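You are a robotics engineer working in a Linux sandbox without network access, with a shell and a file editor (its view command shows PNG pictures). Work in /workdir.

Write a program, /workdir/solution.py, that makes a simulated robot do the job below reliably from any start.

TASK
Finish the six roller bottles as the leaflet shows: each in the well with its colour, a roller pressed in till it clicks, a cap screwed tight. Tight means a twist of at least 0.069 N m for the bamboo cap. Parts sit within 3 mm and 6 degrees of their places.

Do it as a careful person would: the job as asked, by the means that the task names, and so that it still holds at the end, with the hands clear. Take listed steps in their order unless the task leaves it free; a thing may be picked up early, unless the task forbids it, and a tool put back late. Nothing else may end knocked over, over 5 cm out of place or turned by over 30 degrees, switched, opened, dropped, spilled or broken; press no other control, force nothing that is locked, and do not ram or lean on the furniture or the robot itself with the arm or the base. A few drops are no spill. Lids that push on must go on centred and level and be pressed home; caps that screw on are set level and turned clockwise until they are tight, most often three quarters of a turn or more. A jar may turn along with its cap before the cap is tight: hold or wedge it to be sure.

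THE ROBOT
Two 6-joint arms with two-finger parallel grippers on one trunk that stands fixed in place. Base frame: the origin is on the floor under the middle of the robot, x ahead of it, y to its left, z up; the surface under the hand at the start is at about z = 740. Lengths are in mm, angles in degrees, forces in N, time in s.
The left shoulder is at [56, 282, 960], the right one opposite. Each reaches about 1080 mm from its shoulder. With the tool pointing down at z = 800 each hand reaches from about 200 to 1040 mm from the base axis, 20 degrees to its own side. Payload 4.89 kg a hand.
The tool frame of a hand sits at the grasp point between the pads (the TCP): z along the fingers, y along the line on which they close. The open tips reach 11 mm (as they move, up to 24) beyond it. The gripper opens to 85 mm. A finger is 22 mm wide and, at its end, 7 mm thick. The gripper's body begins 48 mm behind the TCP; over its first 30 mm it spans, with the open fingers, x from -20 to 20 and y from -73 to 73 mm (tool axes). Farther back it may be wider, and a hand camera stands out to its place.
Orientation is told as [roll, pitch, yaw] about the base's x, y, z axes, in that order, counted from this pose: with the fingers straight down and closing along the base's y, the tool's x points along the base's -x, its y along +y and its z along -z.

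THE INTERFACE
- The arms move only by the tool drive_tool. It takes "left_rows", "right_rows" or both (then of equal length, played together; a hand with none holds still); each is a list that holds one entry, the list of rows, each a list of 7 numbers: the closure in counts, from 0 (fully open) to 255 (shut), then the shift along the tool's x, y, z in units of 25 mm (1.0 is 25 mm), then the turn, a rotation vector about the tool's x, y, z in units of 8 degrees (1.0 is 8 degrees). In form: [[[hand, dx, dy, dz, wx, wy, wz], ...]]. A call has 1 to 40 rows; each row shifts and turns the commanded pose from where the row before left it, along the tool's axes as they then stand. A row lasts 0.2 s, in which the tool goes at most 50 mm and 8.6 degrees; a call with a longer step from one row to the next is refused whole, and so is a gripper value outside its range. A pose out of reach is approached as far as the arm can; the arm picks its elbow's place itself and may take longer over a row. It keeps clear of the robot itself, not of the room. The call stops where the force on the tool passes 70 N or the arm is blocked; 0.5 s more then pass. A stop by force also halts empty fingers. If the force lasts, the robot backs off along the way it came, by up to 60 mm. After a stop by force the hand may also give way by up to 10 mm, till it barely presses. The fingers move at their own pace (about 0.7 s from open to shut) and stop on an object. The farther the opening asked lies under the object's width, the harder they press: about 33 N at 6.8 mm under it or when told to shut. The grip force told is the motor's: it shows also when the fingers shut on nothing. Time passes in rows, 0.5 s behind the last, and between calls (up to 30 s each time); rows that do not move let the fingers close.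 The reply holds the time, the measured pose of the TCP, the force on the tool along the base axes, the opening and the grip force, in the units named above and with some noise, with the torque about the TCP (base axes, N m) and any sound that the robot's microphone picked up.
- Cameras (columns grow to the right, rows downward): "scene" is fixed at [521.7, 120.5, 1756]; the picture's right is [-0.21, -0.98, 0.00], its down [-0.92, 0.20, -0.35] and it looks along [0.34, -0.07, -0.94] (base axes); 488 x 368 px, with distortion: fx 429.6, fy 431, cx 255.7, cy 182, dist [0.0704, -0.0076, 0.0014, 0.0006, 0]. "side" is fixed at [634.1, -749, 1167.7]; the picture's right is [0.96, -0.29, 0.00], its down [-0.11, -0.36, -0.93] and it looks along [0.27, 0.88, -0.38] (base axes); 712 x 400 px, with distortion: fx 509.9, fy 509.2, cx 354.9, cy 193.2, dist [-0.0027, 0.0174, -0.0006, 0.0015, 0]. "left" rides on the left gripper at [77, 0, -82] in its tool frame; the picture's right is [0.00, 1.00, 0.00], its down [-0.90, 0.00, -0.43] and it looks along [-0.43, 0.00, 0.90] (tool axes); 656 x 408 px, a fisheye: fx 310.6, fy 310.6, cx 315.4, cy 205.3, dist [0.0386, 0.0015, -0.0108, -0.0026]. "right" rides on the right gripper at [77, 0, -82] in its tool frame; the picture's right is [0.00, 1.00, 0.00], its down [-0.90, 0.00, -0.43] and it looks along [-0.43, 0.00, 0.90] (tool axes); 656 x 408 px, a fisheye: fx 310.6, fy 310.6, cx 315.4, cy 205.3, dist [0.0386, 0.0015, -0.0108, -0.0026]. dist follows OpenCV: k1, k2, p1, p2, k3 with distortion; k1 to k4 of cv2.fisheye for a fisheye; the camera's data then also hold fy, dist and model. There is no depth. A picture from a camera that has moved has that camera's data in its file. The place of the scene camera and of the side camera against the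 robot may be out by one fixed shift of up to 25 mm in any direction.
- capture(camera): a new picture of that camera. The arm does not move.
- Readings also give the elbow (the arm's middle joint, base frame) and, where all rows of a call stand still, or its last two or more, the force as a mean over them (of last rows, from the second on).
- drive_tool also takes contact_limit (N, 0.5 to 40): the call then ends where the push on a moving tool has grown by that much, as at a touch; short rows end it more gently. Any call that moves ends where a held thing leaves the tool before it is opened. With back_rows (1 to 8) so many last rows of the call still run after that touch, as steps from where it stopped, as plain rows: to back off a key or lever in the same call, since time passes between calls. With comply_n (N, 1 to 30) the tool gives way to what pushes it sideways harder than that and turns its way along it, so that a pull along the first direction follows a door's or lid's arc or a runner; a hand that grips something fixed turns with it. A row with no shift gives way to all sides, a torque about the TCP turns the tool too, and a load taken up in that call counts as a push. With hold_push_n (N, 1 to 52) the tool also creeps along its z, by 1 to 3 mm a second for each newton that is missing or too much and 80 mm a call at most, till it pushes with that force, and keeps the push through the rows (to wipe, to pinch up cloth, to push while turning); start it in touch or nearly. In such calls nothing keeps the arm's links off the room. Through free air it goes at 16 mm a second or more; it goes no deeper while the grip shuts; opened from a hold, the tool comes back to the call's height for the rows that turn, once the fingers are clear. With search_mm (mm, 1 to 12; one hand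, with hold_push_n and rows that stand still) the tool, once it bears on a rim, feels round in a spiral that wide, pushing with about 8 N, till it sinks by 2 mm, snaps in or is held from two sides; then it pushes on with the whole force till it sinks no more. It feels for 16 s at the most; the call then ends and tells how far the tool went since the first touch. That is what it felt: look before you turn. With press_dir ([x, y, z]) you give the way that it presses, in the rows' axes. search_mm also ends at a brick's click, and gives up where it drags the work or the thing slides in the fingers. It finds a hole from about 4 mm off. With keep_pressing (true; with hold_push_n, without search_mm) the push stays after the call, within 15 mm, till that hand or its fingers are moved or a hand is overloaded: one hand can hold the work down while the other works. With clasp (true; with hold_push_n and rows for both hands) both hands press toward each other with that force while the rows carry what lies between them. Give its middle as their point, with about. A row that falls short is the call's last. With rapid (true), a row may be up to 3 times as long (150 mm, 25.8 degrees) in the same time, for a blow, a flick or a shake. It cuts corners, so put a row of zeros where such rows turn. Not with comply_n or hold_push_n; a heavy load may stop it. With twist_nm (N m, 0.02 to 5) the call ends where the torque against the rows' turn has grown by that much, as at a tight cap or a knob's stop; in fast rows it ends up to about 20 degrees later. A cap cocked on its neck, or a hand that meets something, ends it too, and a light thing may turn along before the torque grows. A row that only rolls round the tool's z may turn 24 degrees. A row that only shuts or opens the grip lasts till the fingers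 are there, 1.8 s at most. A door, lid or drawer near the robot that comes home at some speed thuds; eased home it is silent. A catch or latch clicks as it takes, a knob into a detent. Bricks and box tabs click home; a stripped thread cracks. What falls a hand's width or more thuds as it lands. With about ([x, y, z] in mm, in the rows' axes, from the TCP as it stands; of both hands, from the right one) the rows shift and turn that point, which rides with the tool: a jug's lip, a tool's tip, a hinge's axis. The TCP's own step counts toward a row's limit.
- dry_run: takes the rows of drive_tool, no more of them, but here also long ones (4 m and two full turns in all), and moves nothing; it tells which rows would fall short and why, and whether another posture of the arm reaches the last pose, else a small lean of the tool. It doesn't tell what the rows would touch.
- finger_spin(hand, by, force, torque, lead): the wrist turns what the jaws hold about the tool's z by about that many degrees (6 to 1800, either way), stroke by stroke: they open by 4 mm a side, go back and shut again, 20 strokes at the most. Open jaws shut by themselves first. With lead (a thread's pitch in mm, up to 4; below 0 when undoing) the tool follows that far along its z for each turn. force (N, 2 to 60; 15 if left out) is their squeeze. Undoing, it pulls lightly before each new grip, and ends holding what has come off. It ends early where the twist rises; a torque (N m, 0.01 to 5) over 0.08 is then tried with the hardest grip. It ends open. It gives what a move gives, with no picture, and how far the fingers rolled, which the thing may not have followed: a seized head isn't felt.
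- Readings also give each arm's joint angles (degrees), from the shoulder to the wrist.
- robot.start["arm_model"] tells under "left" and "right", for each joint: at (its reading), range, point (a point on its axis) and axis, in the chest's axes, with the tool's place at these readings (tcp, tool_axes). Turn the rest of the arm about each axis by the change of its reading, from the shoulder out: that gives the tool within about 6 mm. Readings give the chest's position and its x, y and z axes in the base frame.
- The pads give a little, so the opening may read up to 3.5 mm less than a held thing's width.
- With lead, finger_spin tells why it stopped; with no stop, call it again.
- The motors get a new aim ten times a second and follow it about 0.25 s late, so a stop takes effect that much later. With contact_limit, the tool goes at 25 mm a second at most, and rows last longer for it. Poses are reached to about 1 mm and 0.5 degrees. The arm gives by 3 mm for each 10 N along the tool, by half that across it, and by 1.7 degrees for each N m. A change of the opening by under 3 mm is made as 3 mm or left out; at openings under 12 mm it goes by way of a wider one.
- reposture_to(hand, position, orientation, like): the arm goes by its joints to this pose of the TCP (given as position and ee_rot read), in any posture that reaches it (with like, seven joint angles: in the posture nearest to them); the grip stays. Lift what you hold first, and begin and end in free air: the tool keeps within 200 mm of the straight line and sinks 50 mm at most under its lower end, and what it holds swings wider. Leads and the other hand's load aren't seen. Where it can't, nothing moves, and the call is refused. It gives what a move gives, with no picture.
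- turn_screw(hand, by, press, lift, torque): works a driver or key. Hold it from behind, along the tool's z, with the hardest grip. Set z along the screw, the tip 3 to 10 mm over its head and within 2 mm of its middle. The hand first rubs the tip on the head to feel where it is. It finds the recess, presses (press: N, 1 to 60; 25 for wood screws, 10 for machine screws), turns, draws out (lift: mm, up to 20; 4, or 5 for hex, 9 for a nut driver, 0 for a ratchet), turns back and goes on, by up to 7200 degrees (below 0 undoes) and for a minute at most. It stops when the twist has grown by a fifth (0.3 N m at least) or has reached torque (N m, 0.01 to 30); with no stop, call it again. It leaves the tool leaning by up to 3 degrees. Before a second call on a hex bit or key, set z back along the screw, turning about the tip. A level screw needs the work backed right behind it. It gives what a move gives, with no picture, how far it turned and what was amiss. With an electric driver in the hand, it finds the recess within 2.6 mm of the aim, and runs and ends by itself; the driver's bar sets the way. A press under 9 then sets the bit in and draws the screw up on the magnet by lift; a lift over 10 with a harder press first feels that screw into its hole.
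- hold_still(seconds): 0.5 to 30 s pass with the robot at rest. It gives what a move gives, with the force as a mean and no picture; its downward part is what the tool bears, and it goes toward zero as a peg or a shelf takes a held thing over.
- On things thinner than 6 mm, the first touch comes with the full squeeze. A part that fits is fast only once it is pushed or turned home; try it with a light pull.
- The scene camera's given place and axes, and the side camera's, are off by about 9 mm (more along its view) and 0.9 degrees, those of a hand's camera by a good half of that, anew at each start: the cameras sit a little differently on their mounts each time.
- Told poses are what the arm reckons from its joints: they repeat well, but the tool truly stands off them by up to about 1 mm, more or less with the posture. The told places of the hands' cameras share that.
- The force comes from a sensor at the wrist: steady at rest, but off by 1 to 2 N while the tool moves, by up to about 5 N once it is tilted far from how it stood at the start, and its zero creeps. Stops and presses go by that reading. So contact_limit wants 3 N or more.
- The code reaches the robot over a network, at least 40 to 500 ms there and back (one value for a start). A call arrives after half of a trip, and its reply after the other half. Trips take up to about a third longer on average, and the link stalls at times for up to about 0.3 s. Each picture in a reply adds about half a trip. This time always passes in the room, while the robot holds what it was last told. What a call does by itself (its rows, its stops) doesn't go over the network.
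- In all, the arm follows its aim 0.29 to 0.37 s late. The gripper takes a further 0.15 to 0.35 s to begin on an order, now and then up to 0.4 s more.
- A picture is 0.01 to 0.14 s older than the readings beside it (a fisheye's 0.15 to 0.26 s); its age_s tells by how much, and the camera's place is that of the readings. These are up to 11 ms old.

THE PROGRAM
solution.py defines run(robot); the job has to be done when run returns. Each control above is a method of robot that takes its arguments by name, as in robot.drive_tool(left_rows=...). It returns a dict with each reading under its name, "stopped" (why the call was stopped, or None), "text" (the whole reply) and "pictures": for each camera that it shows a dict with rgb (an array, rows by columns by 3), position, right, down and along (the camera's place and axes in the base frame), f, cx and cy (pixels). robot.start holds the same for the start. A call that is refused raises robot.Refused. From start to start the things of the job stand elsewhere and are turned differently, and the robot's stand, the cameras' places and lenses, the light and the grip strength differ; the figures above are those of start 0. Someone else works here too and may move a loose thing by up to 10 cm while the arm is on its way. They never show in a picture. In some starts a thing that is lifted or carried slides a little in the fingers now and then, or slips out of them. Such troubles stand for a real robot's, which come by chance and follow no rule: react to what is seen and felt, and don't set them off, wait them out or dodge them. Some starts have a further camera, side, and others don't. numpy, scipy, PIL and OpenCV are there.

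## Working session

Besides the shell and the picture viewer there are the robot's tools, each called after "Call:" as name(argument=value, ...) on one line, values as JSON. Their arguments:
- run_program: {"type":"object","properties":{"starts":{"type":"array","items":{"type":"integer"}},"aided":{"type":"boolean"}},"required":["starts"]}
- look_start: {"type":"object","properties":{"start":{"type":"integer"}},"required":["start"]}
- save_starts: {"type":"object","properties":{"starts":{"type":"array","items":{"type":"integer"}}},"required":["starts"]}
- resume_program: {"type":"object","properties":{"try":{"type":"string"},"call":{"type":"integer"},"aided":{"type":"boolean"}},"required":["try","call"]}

Start 0 reads:
time: 0.0
left_position: [566.5, 271.1, 1044.2]
left_ee_rot: [0.0, -0.1, 0.0]
left_force: [0.0, 0.0, 0.0]
left_wrist_torque: [0.0, 0.0, 0.0]
left_grip_width: 85.2
left_grasp_force: 0.1
left_joint angles: [1.7, 4.1, 0.0, 100.3, 104.6, 90.0, 1.7]
left_elbow: [90.1, 412.1, 1384.0]
right_position: [584.6, -204.9, 1038.9]
right_ee_rot: [0.1, 0.1, 0.0]
right_force: [0.0, 0.0, 0.0]
right_wrist_torque: [0.0, 0.0, 0.0]
right_grip_width: 85.2
right_grasp_force: 0.1
right_joint angles: [8.6, 9.7, 0.0, 94.8, 104.4, 89.9, 8.6]
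right_elbow: [130.1, -402.1, 1379.0]
chest position: [-0.3, -0.2, 959.8]
chest axes: [[1.0, 0.0, 0.0], [0.0, 1.0, 0.0], [0.0, 0.0, 1.0]]
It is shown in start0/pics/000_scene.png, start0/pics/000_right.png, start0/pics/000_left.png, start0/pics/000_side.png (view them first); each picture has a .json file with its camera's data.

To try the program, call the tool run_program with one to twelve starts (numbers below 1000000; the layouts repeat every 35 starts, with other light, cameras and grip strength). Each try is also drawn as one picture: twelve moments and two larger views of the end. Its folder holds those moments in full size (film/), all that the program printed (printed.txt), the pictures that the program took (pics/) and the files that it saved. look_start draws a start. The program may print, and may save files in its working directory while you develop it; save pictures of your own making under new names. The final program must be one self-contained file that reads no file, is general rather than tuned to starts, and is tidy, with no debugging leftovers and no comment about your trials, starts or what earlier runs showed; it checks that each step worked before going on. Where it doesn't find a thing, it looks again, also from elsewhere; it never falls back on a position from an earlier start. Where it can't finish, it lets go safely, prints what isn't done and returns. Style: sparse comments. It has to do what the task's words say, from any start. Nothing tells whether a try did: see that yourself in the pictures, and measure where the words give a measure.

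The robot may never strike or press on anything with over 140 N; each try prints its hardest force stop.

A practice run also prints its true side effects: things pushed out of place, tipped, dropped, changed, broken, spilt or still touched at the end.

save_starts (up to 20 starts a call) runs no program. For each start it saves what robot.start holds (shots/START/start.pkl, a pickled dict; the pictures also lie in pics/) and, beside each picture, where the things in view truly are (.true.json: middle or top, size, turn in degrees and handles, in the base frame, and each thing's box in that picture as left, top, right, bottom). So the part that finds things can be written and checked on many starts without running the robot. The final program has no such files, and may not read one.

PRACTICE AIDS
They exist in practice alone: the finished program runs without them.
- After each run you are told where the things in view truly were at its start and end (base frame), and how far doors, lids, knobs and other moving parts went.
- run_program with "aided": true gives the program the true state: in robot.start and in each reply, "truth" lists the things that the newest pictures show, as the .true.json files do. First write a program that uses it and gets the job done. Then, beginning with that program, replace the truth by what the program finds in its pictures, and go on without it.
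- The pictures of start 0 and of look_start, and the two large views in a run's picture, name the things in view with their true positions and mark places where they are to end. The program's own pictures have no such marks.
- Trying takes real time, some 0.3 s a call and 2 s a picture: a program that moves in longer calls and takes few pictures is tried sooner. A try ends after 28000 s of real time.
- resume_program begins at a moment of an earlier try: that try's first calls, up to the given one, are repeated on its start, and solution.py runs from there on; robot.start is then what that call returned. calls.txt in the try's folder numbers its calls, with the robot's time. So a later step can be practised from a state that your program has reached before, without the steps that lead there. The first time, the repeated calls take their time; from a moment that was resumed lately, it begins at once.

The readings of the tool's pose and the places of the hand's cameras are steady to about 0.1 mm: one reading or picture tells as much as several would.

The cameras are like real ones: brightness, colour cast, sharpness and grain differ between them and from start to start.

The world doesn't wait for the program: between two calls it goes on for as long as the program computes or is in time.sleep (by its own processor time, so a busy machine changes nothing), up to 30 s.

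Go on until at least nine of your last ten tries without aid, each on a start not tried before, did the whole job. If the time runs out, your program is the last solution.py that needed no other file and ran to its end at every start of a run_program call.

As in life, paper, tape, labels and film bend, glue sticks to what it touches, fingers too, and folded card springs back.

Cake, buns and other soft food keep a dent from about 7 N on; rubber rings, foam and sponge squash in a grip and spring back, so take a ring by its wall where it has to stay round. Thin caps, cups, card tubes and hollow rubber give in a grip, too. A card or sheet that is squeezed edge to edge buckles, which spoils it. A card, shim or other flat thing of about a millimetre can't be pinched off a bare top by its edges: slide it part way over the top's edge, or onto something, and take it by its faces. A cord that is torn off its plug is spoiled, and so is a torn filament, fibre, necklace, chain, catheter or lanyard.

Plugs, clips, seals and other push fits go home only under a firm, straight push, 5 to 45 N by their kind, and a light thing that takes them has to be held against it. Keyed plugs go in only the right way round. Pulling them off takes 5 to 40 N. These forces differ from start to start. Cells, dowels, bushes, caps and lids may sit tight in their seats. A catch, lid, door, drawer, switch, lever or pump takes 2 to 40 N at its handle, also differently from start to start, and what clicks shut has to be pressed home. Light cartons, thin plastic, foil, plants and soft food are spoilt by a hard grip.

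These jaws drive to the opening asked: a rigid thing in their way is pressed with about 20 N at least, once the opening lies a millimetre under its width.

```bash
cd /workdir; ls -laR . | head -50; cat start0/pics/*.json; nproc; free -g; python3 -V
```

```text
.:
total 16
drwxr-xr-x  4 agent agent 4096 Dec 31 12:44 .
drwxr-xr-x 22 root  root  4096 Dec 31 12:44 ..
drwxr-xr-x  2 agent agent 4096 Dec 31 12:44 pics
drwxr-xr-x  3 agent agent 4096 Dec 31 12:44 start0

./pics:
total 8
drwxr-xr-x 2 agent agent 4096 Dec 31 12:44 .
drwxr-xr-x 4 agent agent 4096 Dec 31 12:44 ..

./start0:
total 12
drwxr-xr-x 3 agent agent 4096 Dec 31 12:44 .
drwxr-xr-x 4 agent agent 4096 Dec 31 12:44 ..
drwxr-xr-x 2 agent agent 4096 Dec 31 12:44 pics

./start0/pics:
total 1344
drwxr-xr-x 2 agent agent   4096 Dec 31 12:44 .
drwxr-xr-x 3 agent agent   4096 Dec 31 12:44 ..
-rw-r--r-- 1 agent agent    270 Jan  1  1970 000_left.json
-rw-r--r-- 1 agent agent 357588 Jan  1  1970 000_left.png
-rw-r--r-- 1 agent agent    273 Jan  1  1970 000_right.json
-rw-r--r-- 1 agent agent 323103 Jan  1  1970 000_right.png
-rw-r--r-- 1 agent agent    275 Jan  1  1970 000_scene.json
-rw-r--r-- 1 agent agent 271013 Jan  1  1970 000_scene.png
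-rw-r--r-- 1 agent agent    276 Jan  1  1970 000_side.json
-rw-r--r-- 1 agent agent 391189 Jan  1  1970 000_side.png
{"position": [490.4, 271.2, 1124.5], "right": [0.0003, 1.0, -0.002], "down": [0.9021, 0.0006, 0.4315], "along": [0.4315, -0.0019, -0.9021], "f": 310.6, "cx": 315.4, "cy": 205.3, "fy": 310.6, "dist": [0.0386, 0.0015, -0.0108, -0.0026], "model": "fisheye", "age_s": 0.168}{"position": [507.5, -204.6, 1120.5], "right": [0.0014, 1.0, -0.0011], "down": [0.9034, -0.0008, 0.4287], "along": [0.4287, -0.0016, -0.9034], "f": 310.6, "cx": 315.4, "cy": 205.3, "fy": 310.6, "dist": [0.0386, 0.0015, -0.0108, -0.0026], "model": "fisheye", "age_s": 0.214}{"position": [521.7, 120.5, 1756.0], "right": [-0.2097, -0.9778, 0.0], "down": [-0.9168, 0.1966, -0.3477], "along": [0.3399, -0.0729, -0.9376], "f": 429.6, "cx": 255.7, "cy": 182.0, "fy": 431.0, "dist": [0.0704, -0.0076, 0.0014, 0.0006, 0], "model": "radial", "age_s": 0.035}{"position": [634.1, -749.0, 1167.7], "right": [0.9561, -0.2932, 0.0], "down": [-0.1113, -0.3631, -0.9251], "along": [0.2712, 0.8844, -0.3797], "f": 509.9, "cx": 354.9, "cy": 193.2, "fy": 509.2, "dist": [-0.0027, 0.0174, -0.0006, 0.0015, 0], "model": "radial", "age_s": 0.017}2
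               total        used        free      shared  buff/cache   available
Mem:               3           0           3           0           0           3
Swap:              0           0           0
Python 3.13.15
```

View /workdir/start0/pics/000_scene.png

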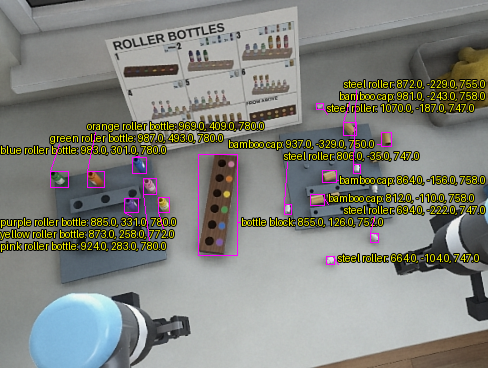

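View /workdir/start0/pics/000_right.png

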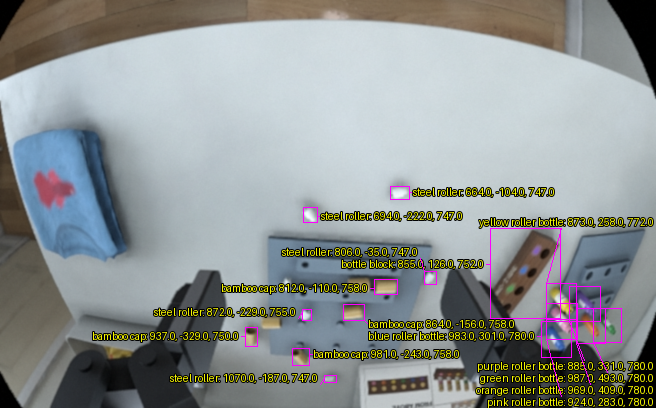

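View /workdir/start0/pics/000_left.png

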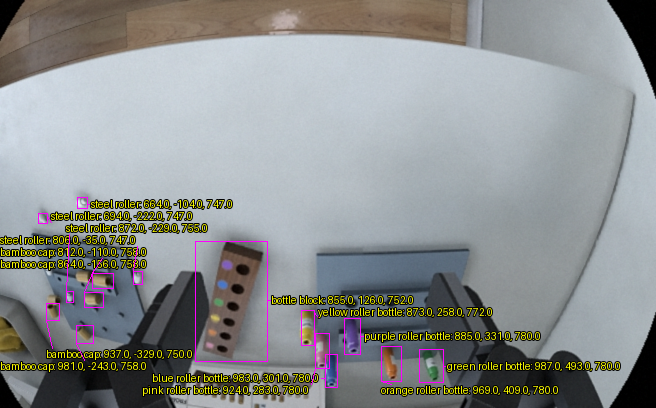

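View /workdir/start0/pics/000_side.png

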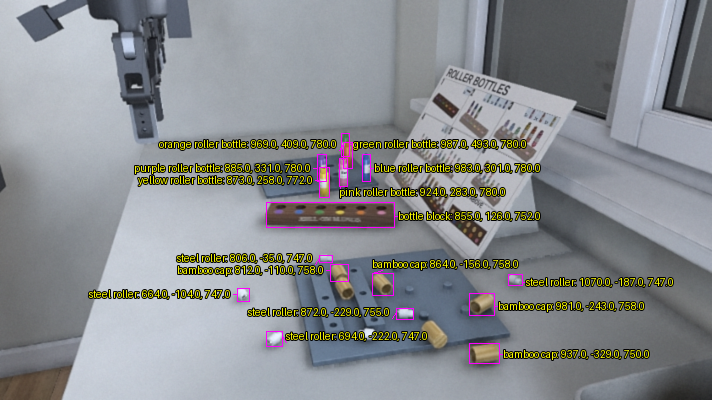

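Call:
save_starts(starts=[0,1,2,3,4,5,6,7,8,9,10,11,12,13,14,15,16,17,18,19])

```text
shots/0: start.pkl, pics/000_scene.true.json, pics/000_right.true.json, pics/000_left.true.json, pics/000_side.true.json
shots/1: start.pkl, pics/000_scene.true.json, pics/000_right.true.json, pics/000_left.true.json, pics/000_side.true.json
shots/2: start.pkl, pics/000_scene.true.json, pics/000_right.true.json, pics/000_left.true.json, pics/000_side.true.json
shots/3: start.pkl, pics/000_scene.true.json, pics/000_right.true.json, pics/000_left.true.json, pics/000_side.true.json
shots/4: start.pkl, pics/000_scene.true.json, pics/000_right.true.json, pics/000_left.true.json, pics/000_side.true.json
shots/5: start.pkl, pics/000_scene.true.json, pics/000_right.true.json, pics/000_left.true.json, pics/000_side.true.json
shots/6: start.pkl, pics/000_scene.true.json, pics/000_right.true.json, pics/000_left.true.json, pics/000_side.true.json
shots/7: start.pkl, pics/000_scene.true.json, pics/000_right.true.json, pics/000_left.true.json, pics/000_side.true.json
shots/8: start.pkl, pics/000_scene.true.json, pics/000_right.true.json, pics/000_left.true.json, pics/000_side.true.json
shots/9: start.pkl, pics/000_scene.true.json, pics/000_right.true.json, pics/000_left.true.json, pics/000_side.true.json
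shots/10: start.pkl, pics/000_scene.true.json, pics/000_right.true.json, pics/000_left.true.json, pics/000_side.true.json
shots/11: start.pkl, pics/000_scene.true.json, pics/000_right.true.json, pics/000_left.true.json, pics/000_side.true.json
shots/12: start.pkl, pics/000_scene.true.json, pics/000_right.true.json, pics/000_left.true.json, pics/000_side.true.json
shots/13: start.pkl, pics/000_scene.true.json, pics/000_right.true.json, pics/000_left.true.json, pics/000_side.true.json
shots/14: start.pkl, pics/000_scene.true.json, pics/000_right.true.json, pics/000_left.true.json, pics/000_side.true.json
shots/15: start.pkl, pics/000_scene.true.json, pics/000_right.true.json, pics/000_left.true.json, pics/000_side.true.json
shots/16: start.pkl, pics/000_scene.true.json, pics/000_right.true.json, pics/000_left.true.json, pics/000_side.true.json
shots/17: start.pkl, pics/000_scene.true.json, pics/000_right.true.json, pics/000_left.true.json, pics/000_side.true.json
shots/18: start.pkl, pics/000_scene.true.json, pics/000_right.true.json, pics/000_left.true.json, pics/000_side.true.json
shots/19: start.pkl, pics/000_scene.true.json, pics/000_right.true.json, pics/000_left.true.json, pics/000_side.true.json
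```

```bash
cd /workdir; ls -la . shots shots/0 shots/0/* pics| head -80
```

```text
-rw-r--r--  1 agent agent 3004445 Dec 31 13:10 shots/0/start.pkl

.:
total 20
drwxr-xr-x  5 agent agent 4096 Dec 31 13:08 .
drwxr-xr-x 22 root  root  4096 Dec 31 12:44 ..
drwxr-xr-x  2 agent agent 4096 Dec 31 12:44 pics
drwxr-xr-x 22 agent agent 4096 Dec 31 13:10 shots
drwxr-xr-x  3 agent agent 4096 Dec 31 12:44 start0

pics:
total 8
drwxr-xr-x 2 agent agent 4096 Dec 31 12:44 .
drwxr-xr-x 5 agent agent 4096 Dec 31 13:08 ..

shots:
total 88
drwxr-xr-x 22 agent agent 4096 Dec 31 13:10 .
drwxr-xr-x  5 agent agent 4096 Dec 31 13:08 ..
drwxr-xr-x  3 agent agent 4096 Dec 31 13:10 0
drwxr-xr-x  3 agent agent 4096 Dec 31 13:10 1
drwxr-xr-x  3 agent agent 4096 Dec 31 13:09 10
drwxr-xr-x  3 agent agent 4096 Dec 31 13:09 11
drwxr-xr-x  3 agent agent 4096 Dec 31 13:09 12
drwxr-xr-x  3 agent agent 4096 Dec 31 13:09 13
drwxr-xr-x  3 agent agent 4096 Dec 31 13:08 14
drwxr-xr-x  3 agent agent 4096 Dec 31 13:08 15
drwxr-xr-x  3 agent agent 4096 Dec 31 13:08 16
drwxr-xr-x  3 agent agent 4096 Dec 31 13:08 17
drwxr-xr-x  3 agent agent 4096 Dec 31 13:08 18
drwxr-xr-x  3 agent agent 4096 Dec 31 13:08 19
drwxr-xr-x  3 agent agent 4096 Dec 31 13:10 2
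drwxr-xr-x  3 agent agent 4096 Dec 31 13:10 3
drwxr-xr-x  3 agent agent 4096 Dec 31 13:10 4
drwxr-xr-x  3 agent agent 4096 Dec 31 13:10 5
drwxr-xr-x  3 agent agent 4096 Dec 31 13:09 6
drwxr-xr-x  3 agent agent 4096 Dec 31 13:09 7
drwxr-xr-x  3 agent agent 4096 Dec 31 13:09 8
drwxr-xr-x  3 agent agent 4096 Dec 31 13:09 9

shots/0:
total 2948
drwxr-xr-x  3 agent agent    4096 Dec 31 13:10 .
drwxr-xr-x 22 agent agent    4096 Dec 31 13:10 ..
drwxr-xr-x  2 agent agent    4096 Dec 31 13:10 pics
-rw-r--r--  1 agent agent 3004445 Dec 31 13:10 start.pkl

shots/0/pics:
total 1304
drwxr-xr-x 2 agent agent   4096 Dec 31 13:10 .
drwxr-xr-x 3 agent agent   4096 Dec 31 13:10 ..
-rw-r--r-- 1 agent agent    270 Jan  1  1970 000_left.json
-rw-r--r-- 1 agent agent 351198 Jan  1  1970 000_left.png
-rw-r--r-- 1 agent agent   2771 Jan  1  1970 000_left.true.json
-rw-r--r-- 1 agent agent    273 Jan  1  1970 000_right.json
-rw-r--r-- 1 agent agent 306146 Jan  1  1970 000_right.png
-rw-r--r-- 1 agent agent   2812 Jan  1  1970 000_right.true.json
-rw-r--r-- 1 agent agent    275 Jan  1  1970 000_scene.json
-rw-r--r-- 1 agent agent 254816 Jan  1  1970 000_scene.png
-rw-r--r-- 1 agent agent   2809 Jan  1  1970 000_scene.true.json
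-rw-r--r-- 1 agent agent    276 Jan  1  1970 000_side.json
-rw-r--r-- 1 agent agent 376067 Jan  1  1970 000_side.png
-rw-r--r-- 1 agent agent   2812 Jan  1  1970 000_side.true.json
```

```bash
cd /workdir; cat shots/0/pics/000_scene.true.json; echo; python3 -c "
import pickle
d=pickle.load(open('shots/0/start.pkl','rb'))
for k,v in d.items():
    if k!='pictures': print(k,':',v)
    else:
        for c,p in v.items(): print(c,{a:(b if a!='rgb' else b.shape) for a,b in p.items()})
"; pip list 2>/dev/null
```

```text
{"time_s": 0.0, "things": [{"name": "bottle block", "centre": [855.0, 126.0, 752.0], "size": [248.0, 58.0, 24.0], "yaw": -19.0, "tilt": 0, "foot_top_z": [740.0, 764.0], "box": [198, 154, 237, 255]}, {"name": "purple roller bottle", "centre": [885.0, 331.0, 780.0], "size": [20.0, 20.0, 64.0], "yaw": 93.0, "tilt": 0, "foot_top_z": [748.0, 812.0], "box": [124, 198, 138, 212]}, {"name": "blue roller bottle", "centre": [983.0, 301.0, 780.0], "size": [20.0, 20.0, 64.0], "yaw": 77.0, "tilt": 0, "foot_top_z": [748.0, 812.0], "box": [132, 157, 146, 173]}, {"name": "green roller bottle", "centre": [987.0, 493.0, 780.0], "size": [20.0, 20.0, 64.0], "yaw": -130.0, "tilt": 0, "foot_top_z": [748.0, 812.0], "box": [50, 171, 68, 187]}, {"name": "yellow roller bottle", "centre": [873.0, 258.0, 772.0], "size": [20.0, 20.0, 64.0], "yaw": -92.0, "tilt": 0, "foot_top_z": [740.0, 804.0], "box": [158, 197, 169, 212]}, {"name": "orange roller bottle", "centre": [969.0, 409.0, 780.0], "size": [20.0, 20.0, 64.0], "yaw": 159.0, "tilt": 0, "foot_top_z": [748.0, 812.0], "box": [87, 171, 104, 187]}, {"name": "pink roller bottle", "centre": [924.0, 283.0, 780.0], "size": [20.0, 20.0, 64.0], "yaw": 11.0, "tilt": 0, "foot_top_z": [748.0, 812.0], "box": [143, 178, 156, 194]}, {"name": "steel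 roller", "centre": [664.0, -104.0, 747.0], "size": [14.0, 14.0, 22.0], "yaw": -166.0, "tilt": 94, "foot_top_z": [736.0, 757.0], "box": [326, 256, 334, 264]}, {"name": "bamboo cap", "centre": [864.0, -156.0, 758.0], "size": [21.0, 21.0, 30.0], "yaw": 7.0, "tilt": 90, "foot_top_z": [744.0, 773.0], "box": [322, 170, 336, 182]}, {"name": "steel roller", "centre": [694.0, -222.0, 747.0], "size": [14.0, 14.0, 22.0], "yaw": 106.0, "tilt": 94, "foot_top_z": [738.0, 756.0], "box": [370, 233, 378, 242]}, {"name": "bamboo cap", "centre": [812.0, -110.0, 758.0], "size": [21.0, 21.0, 30.0], "yaw": -1.0, "tilt": 90, "foot_top_z": [746.0, 771.0], "box": [310, 194, 324, 205]}, {"name": "steel roller", "centre": [806.0, -35.0, 747.0], "size": [14.0, 14.0, 22.0], "yaw": 66.0, "tilt": 94, "foot_top_z": [738.0, 756.0], "box": [284, 204, 291, 214]}, {"name": "bamboo cap", "centre": [937.0, -329.0, 750.0], "size": [21.0, 21.0, 30.0], "yaw": -96.0, "tilt": 90, "foot_top_z": [736.0, 765.0], "box": [381, 132, 391, 146]}, {"name": "steel roller", "centre": [1070.0, -187.0, 747.0], "size": [14.0, 14.0, 22.0], "yaw": -159.0, "tilt": 94, "foot_top_z": [736.0, 757.0], "box": [316, 103, 323, 109]}, {"name": "bamboo cap", "centre": [981.0, -243.0, 758.0], "size": [21.0, 21.0, 30.0], "yaw": 114.0, "tilt": 90, "foot_top_z": [747.0, 770.0], "box": [343, 122, 356, 135]}, {"name": "steel roller", "centre": [872.0, -229.0, 755.0], "size": [14.0, 14.0, 22.0], "yaw": 84.0, "tilt": 94, "foot_top_z": [746.0, 764.0], "box": [353, 164, 360, 173]}]}
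stopped : None
text : time: 0.0
left_position: [566.5, 271.1, 1044.2]
left_ee_rot: [0.0, -0.1, 0.0]
left_force: [0.0, 0.0, 0.0]
left_wrist_torque: [0.0, 0.0, 0.0]
left_grip_width: 85.2
left_grasp_force: 0.1
left_joint angles: [1.7, 4.1, 0.0, 100.3, 104.6, 90.0, 1.7]
left_elbow: [90.1, 412.1, 1384.0]
right_position: [584.6, -204.9, 1038.9]
right_ee_rot: [0.1, 0.1, 0.0]
right_force: [0.0, 0.0, 0.0]
right_wrist_torque: [0.0, 0.0, 0.0]
right_grip_width: 85.2
right_grasp_force: 0.1
right_joint angles: [8.6, 9.7, 0.0, 94.8, 104.4, 89.9, 8.6]
right_elbow: [130.1, -402.1, 1379.0]
chest position: [-0.3, -0.2, 959.8]
chest axes: [[1.0, 0.0, 0.0], [0.0, 1.0, 0.0], [0.0, 0.0, 1.0]]
time : 0.0
left_position : [566.5, 271.1, 1044.2]
left_ee_rot : [0.0, -0.1, 0.0]
left_force : [0.0, 0.0, 0.0]
left_wrist_torque : [0.0, 0.0, 0.0]
left_grip_width : 85.2
left_grasp_force : 0.1
left_joint angles : [1.7, 4.1, 0.0, 100.3, 104.6, 90.0, 1.7]
left_elbow : [90.1, 412.1, 1384.0]
right_position : [584.6, -204.9, 1038.9]
right_ee_rot : [0.1, 0.1, 0.0]
right_force : [0.0, 0.0, 0.0]
right_wrist_torque : [0.0, 0.0, 0.0]
right_grip_width : 85.2
right_grasp_force : 0.1
right_joint angles : [8.6, 9.7, 0.0, 94.8, 104.4, 89.9, 8.6]
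right_elbow : [130.1, -402.1, 1379.0]
chest position : [-0.3, -0.2, 959.8]
chest axes : [[1.0, 0.0, 0.0], [0.0, 1.0, 0.0], [0.0, 0.0, 1.0]]
scene {'position': array([ 521.7,  120.5, 1756. ]), 'right': array([-0.2097, -0.9778,  0.    ]), 'down': array([-0.9168,  0.1966, -0.3477]), 'along': array([ 0.3399, -0.0729, -0.9376]), 'f': 429.6, 'cx': 255.7, 'cy': 182.0, 'fy': 431.0, 'dist': array([ 0.0704, -0.0076,  0.0014,  0.0006,  0.    ]), 'model': 'radial', 'age_s': 0.035, 'rgb': (368, 488, 3)}
right {'position': array([ 507.5, -204.6, 1120.5]), 'right': array([ 0.0014,  1.    , -0.0011]), 'down': array([ 9.034e-01, -8.000e-04,  4.287e-01]), 'along': array([ 0.4287, -0.0016, -0.9034]), 'f': 310.6, 'cx': 315.4, 'cy': 205.3, 'fy': 310.6, 'dist': array([ 0.0386,  0.0015, -0.0108, -0.0026]), 'model': 'fisheye', 'age_s': 0.214, 'rgb': (408, 656, 3)}
left {'position': array([ 490.4,  271.2, 1124.5]), 'right': array([ 3.e-04,  1.e+00, -2.e-03]), 'down': array([9.021e-01, 6.000e-04, 4.315e-01]), 'along': array([ 0.4315, -0.0019, -0.9021]), 'f': 310.6, 'cx': 315.4, 'cy': 205.3, 'fy': 310.6, 'dist': array([ 0.0386,  0.0015, -0.0108, -0.0026]), 'model': 'fisheye', 'age_s': 0.168, 'rgb': (408, 656, 3)}
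side {'position': array([ 634.1, -749. , 1167.7]), 'right': array([ 0.9561, -0.2932,  0.    ]), 'down': array([-0.1113, -0.3631, -0.9251]), 'along': array([ 0.2712,  0.8844, -0.3797]), 'f': 509.9, 'cx': 354.9, 'cy': 193.2, 'fy': 509.2, 'dist': array([-0.0027,  0.0174, -0.0006,  0.0015,  0.    ]), 'model': 'radial', 'age_s': 0.017, 'rgb': (400, 712, 3)}
arm_model : {'left': {'at': [1.7, 4.14, 0.0, 100.32, 104.55, 90.03, 1.73], 'range': [[-170.0, 170.0], [-95.0, 112.0], [0.0, 0.0], [2.0, 164.0], [-66.0, 273.0], [-170.0, 170.0], [-175.0, 175.0]], 'point': [[60.0, 420.0, 0.0], [55.9, 282.1, 0.0], [55.9, 282.1, 0.0], [90.5, 412.1, 423.9], [469.9, 400.9, 326.0], [466.1, 273.9, 326.0], [566.2, 271.0, 226.1]], 'axis': [[0.0, 0.0, -1.0], [0.0296, 0.9996, 0.0], [0.0, 0.0, 0.0], [0.0296, 0.9996, 0.0], [-0.0296, -0.9996, 0.0], [0.9996, -0.0296, 0.0015], [-0.0015, -0.0004, 1.0]], 'slides': [False, False, False, False, False, False, False], 'tcp': [566.5, 271.1, 84.1], 'tool_axes': [[-1.0, -0.0006, -0.0015], [-0.0006, 1.0, 0.0004], [0.0015, 0.0004, -1.0]]}, 'right': {'at': [8.59, 9.71, 0.0, 94.75, 104.37, 89.91, 8.62], 'range': [[-170.0, 170.0], [-95.0, 112.0], [0.0, 0.0], [2.0, 164.0], [-66.0, 273.0], [-170.0, 170.0], [-175.0, 175.0]], 'point': [[60.0, -420.0, 0.0], [39.4, -283.5, 0.0], [39.4, -283.5, 0.0], [129.8, -402.4, 418.9], [505.2, -345.7, 321.0], [486.2, -220.1, 321.0], [584.9, -205.0, 220.9]], 'axis': [[0.0, 0.0, 1.0], [-0.1494, 0.9888, 0.0], [0.0, 0.0, 0.0], [-0.1494, 0.9888, 0.0], [0.1494, -0.9888, 0.0], [-0.9888, -0.1494, 0.0015], [-0.0017, 0.0013, -1.0]], 'slides': [False, False, False, False, False, False, False], 'tcp': [584.6, -204.8, 78.8], 'tool_axes': [[-1.0, 0.0005, 0.0017], [0.0005, 1.0, 0.0013], [-0.0017, 0.0013, -1.0]]}}
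```

```bash
cd /workdir; mkdir -p v; python3 -c "
from PIL import Image
for k in range(0,20,6):
    ims=[Image.open(f'shots/{i}/pics/000_scene.png') for i in range(k,min(k+6,20))]
    print([im.size for im in ims])
    W=Image.new('RGB',(3*660,2*500))
    for j,im in enumerate(ims):
        W.paste(im.resize((660,int(660*im.size[1]/im.size[0])),Image.LANCZOS),((j%3)*660,(j//3)*500))
    W.save(f'v/m{k}.png')
"
```

```text
[(488, 368), (488, 368), (488, 368), (488, 368), (488, 368), (488, 368)]
[(488, 368), (488, 368), (488, 368), (488, 368), (488, 368), (488, 368)]
[(488, 368), (488, 368), (488, 368), (488, 368), (488, 368), (488, 368)]
[(488, 368), (488, 368)]
```

View /workdir/v/m0.png

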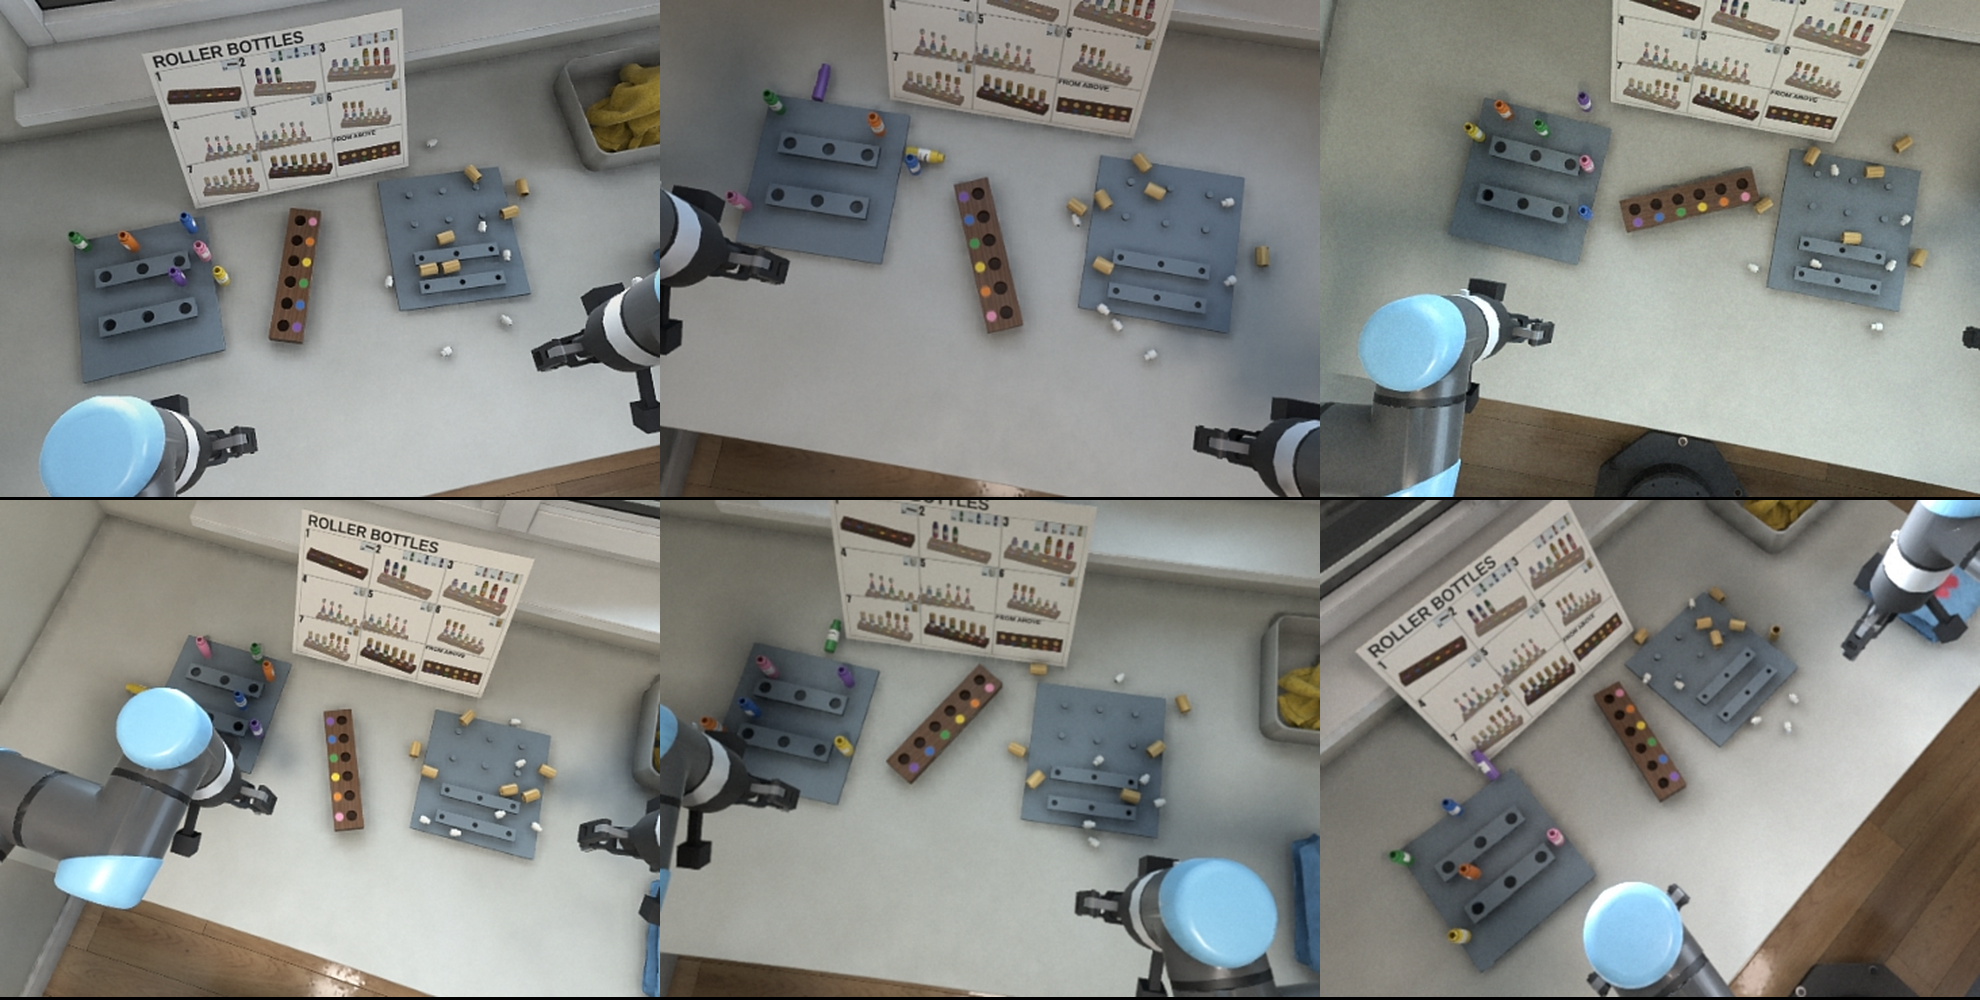

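View /workdir/v/m6.png

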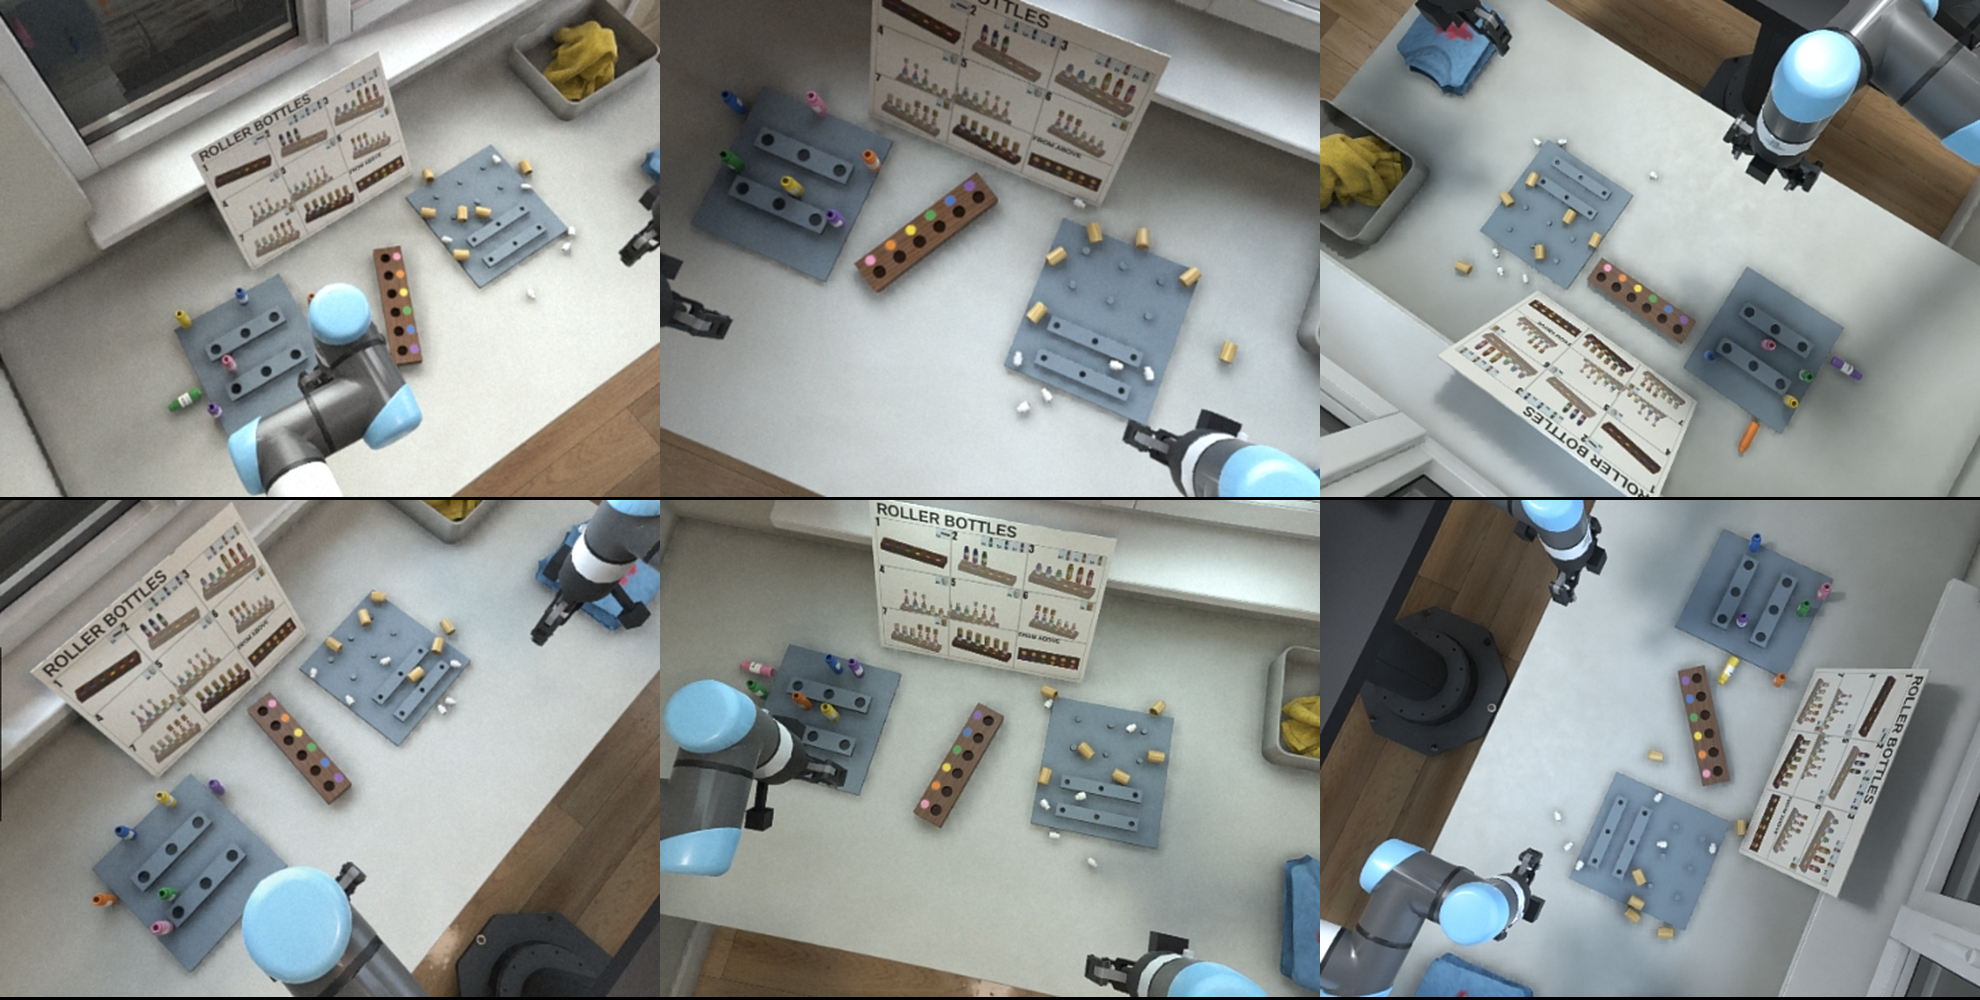

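Call:
save_starts(starts=[20,21,22,23,24,25,26,27,28,29,30,31,32,33,34])

```text
shots/20: start.pkl, pics/000_scene.true.json, pics/000_right.true.json, pics/000_left.true.json, pics/000_side.true.json
shots/21: start.pkl, pics/000_scene.true.json, pics/000_right.true.json, pics/000_left.true.json, pics/000_side.true.json
shots/22: start.pkl, pics/000_scene.true.json, pics/000_right.true.json, pics/000_left.true.json, pics/000_side.true.json
shots/23: start.pkl, pics/000_scene.true.json, pics/000_right.true.json, pics/000_left.true.json, pics/000_side.true.json
shots/24: start.pkl, pics/000_scene.true.json, pics/000_right.true.json, pics/000_left.true.json, pics/000_side.true.json
shots/25: start.pkl, pics/000_scene.true.json, pics/000_right.true.json, pics/000_left.true.json, pics/000_side.true.json
shots/26: start.pkl, pics/000_scene.true.json, pics/000_right.true.json, pics/000_left.true.json, pics/000_side.true.json
shots/27: start.pkl, pics/000_scene.true.json, pics/000_right.true.json, pics/000_left.true.json, pics/000_side.true.json
shots/28: start.pkl, pics/000_scene.true.json, pics/000_right.true.json, pics/000_left.true.json, pics/000_side.true.json
shots/29: start.pkl, pics/000_scene.true.json, pics/000_right.true.json, pics/000_left.true.json, pics/000_side.true.json
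shots/30: start.pkl, pics/000_scene.true.json, pics/000_right.true.json, pics/000_left.true.json, pics/000_side.true.json
shots/31: start.pkl, pics/000_scene.true.json, pics/000_right.true.json, pics/000_left.true.json, pics/000_side.true.json
shots/32: start.pkl, pics/000_scene.true.json, pics/000_right.true.json, pics/000_left.true.json, pics/000_side.true.json
shots/33: start.pkl, pics/000_scene.true.json, pics/000_right.true.json, pics/000_left.true.json, pics/000_side.true.json
shots/34: start.pkl, pics/000_scene.true.json, pics/000_right.true.json, pics/000_left.true.json, pics/000_side.true.json
```

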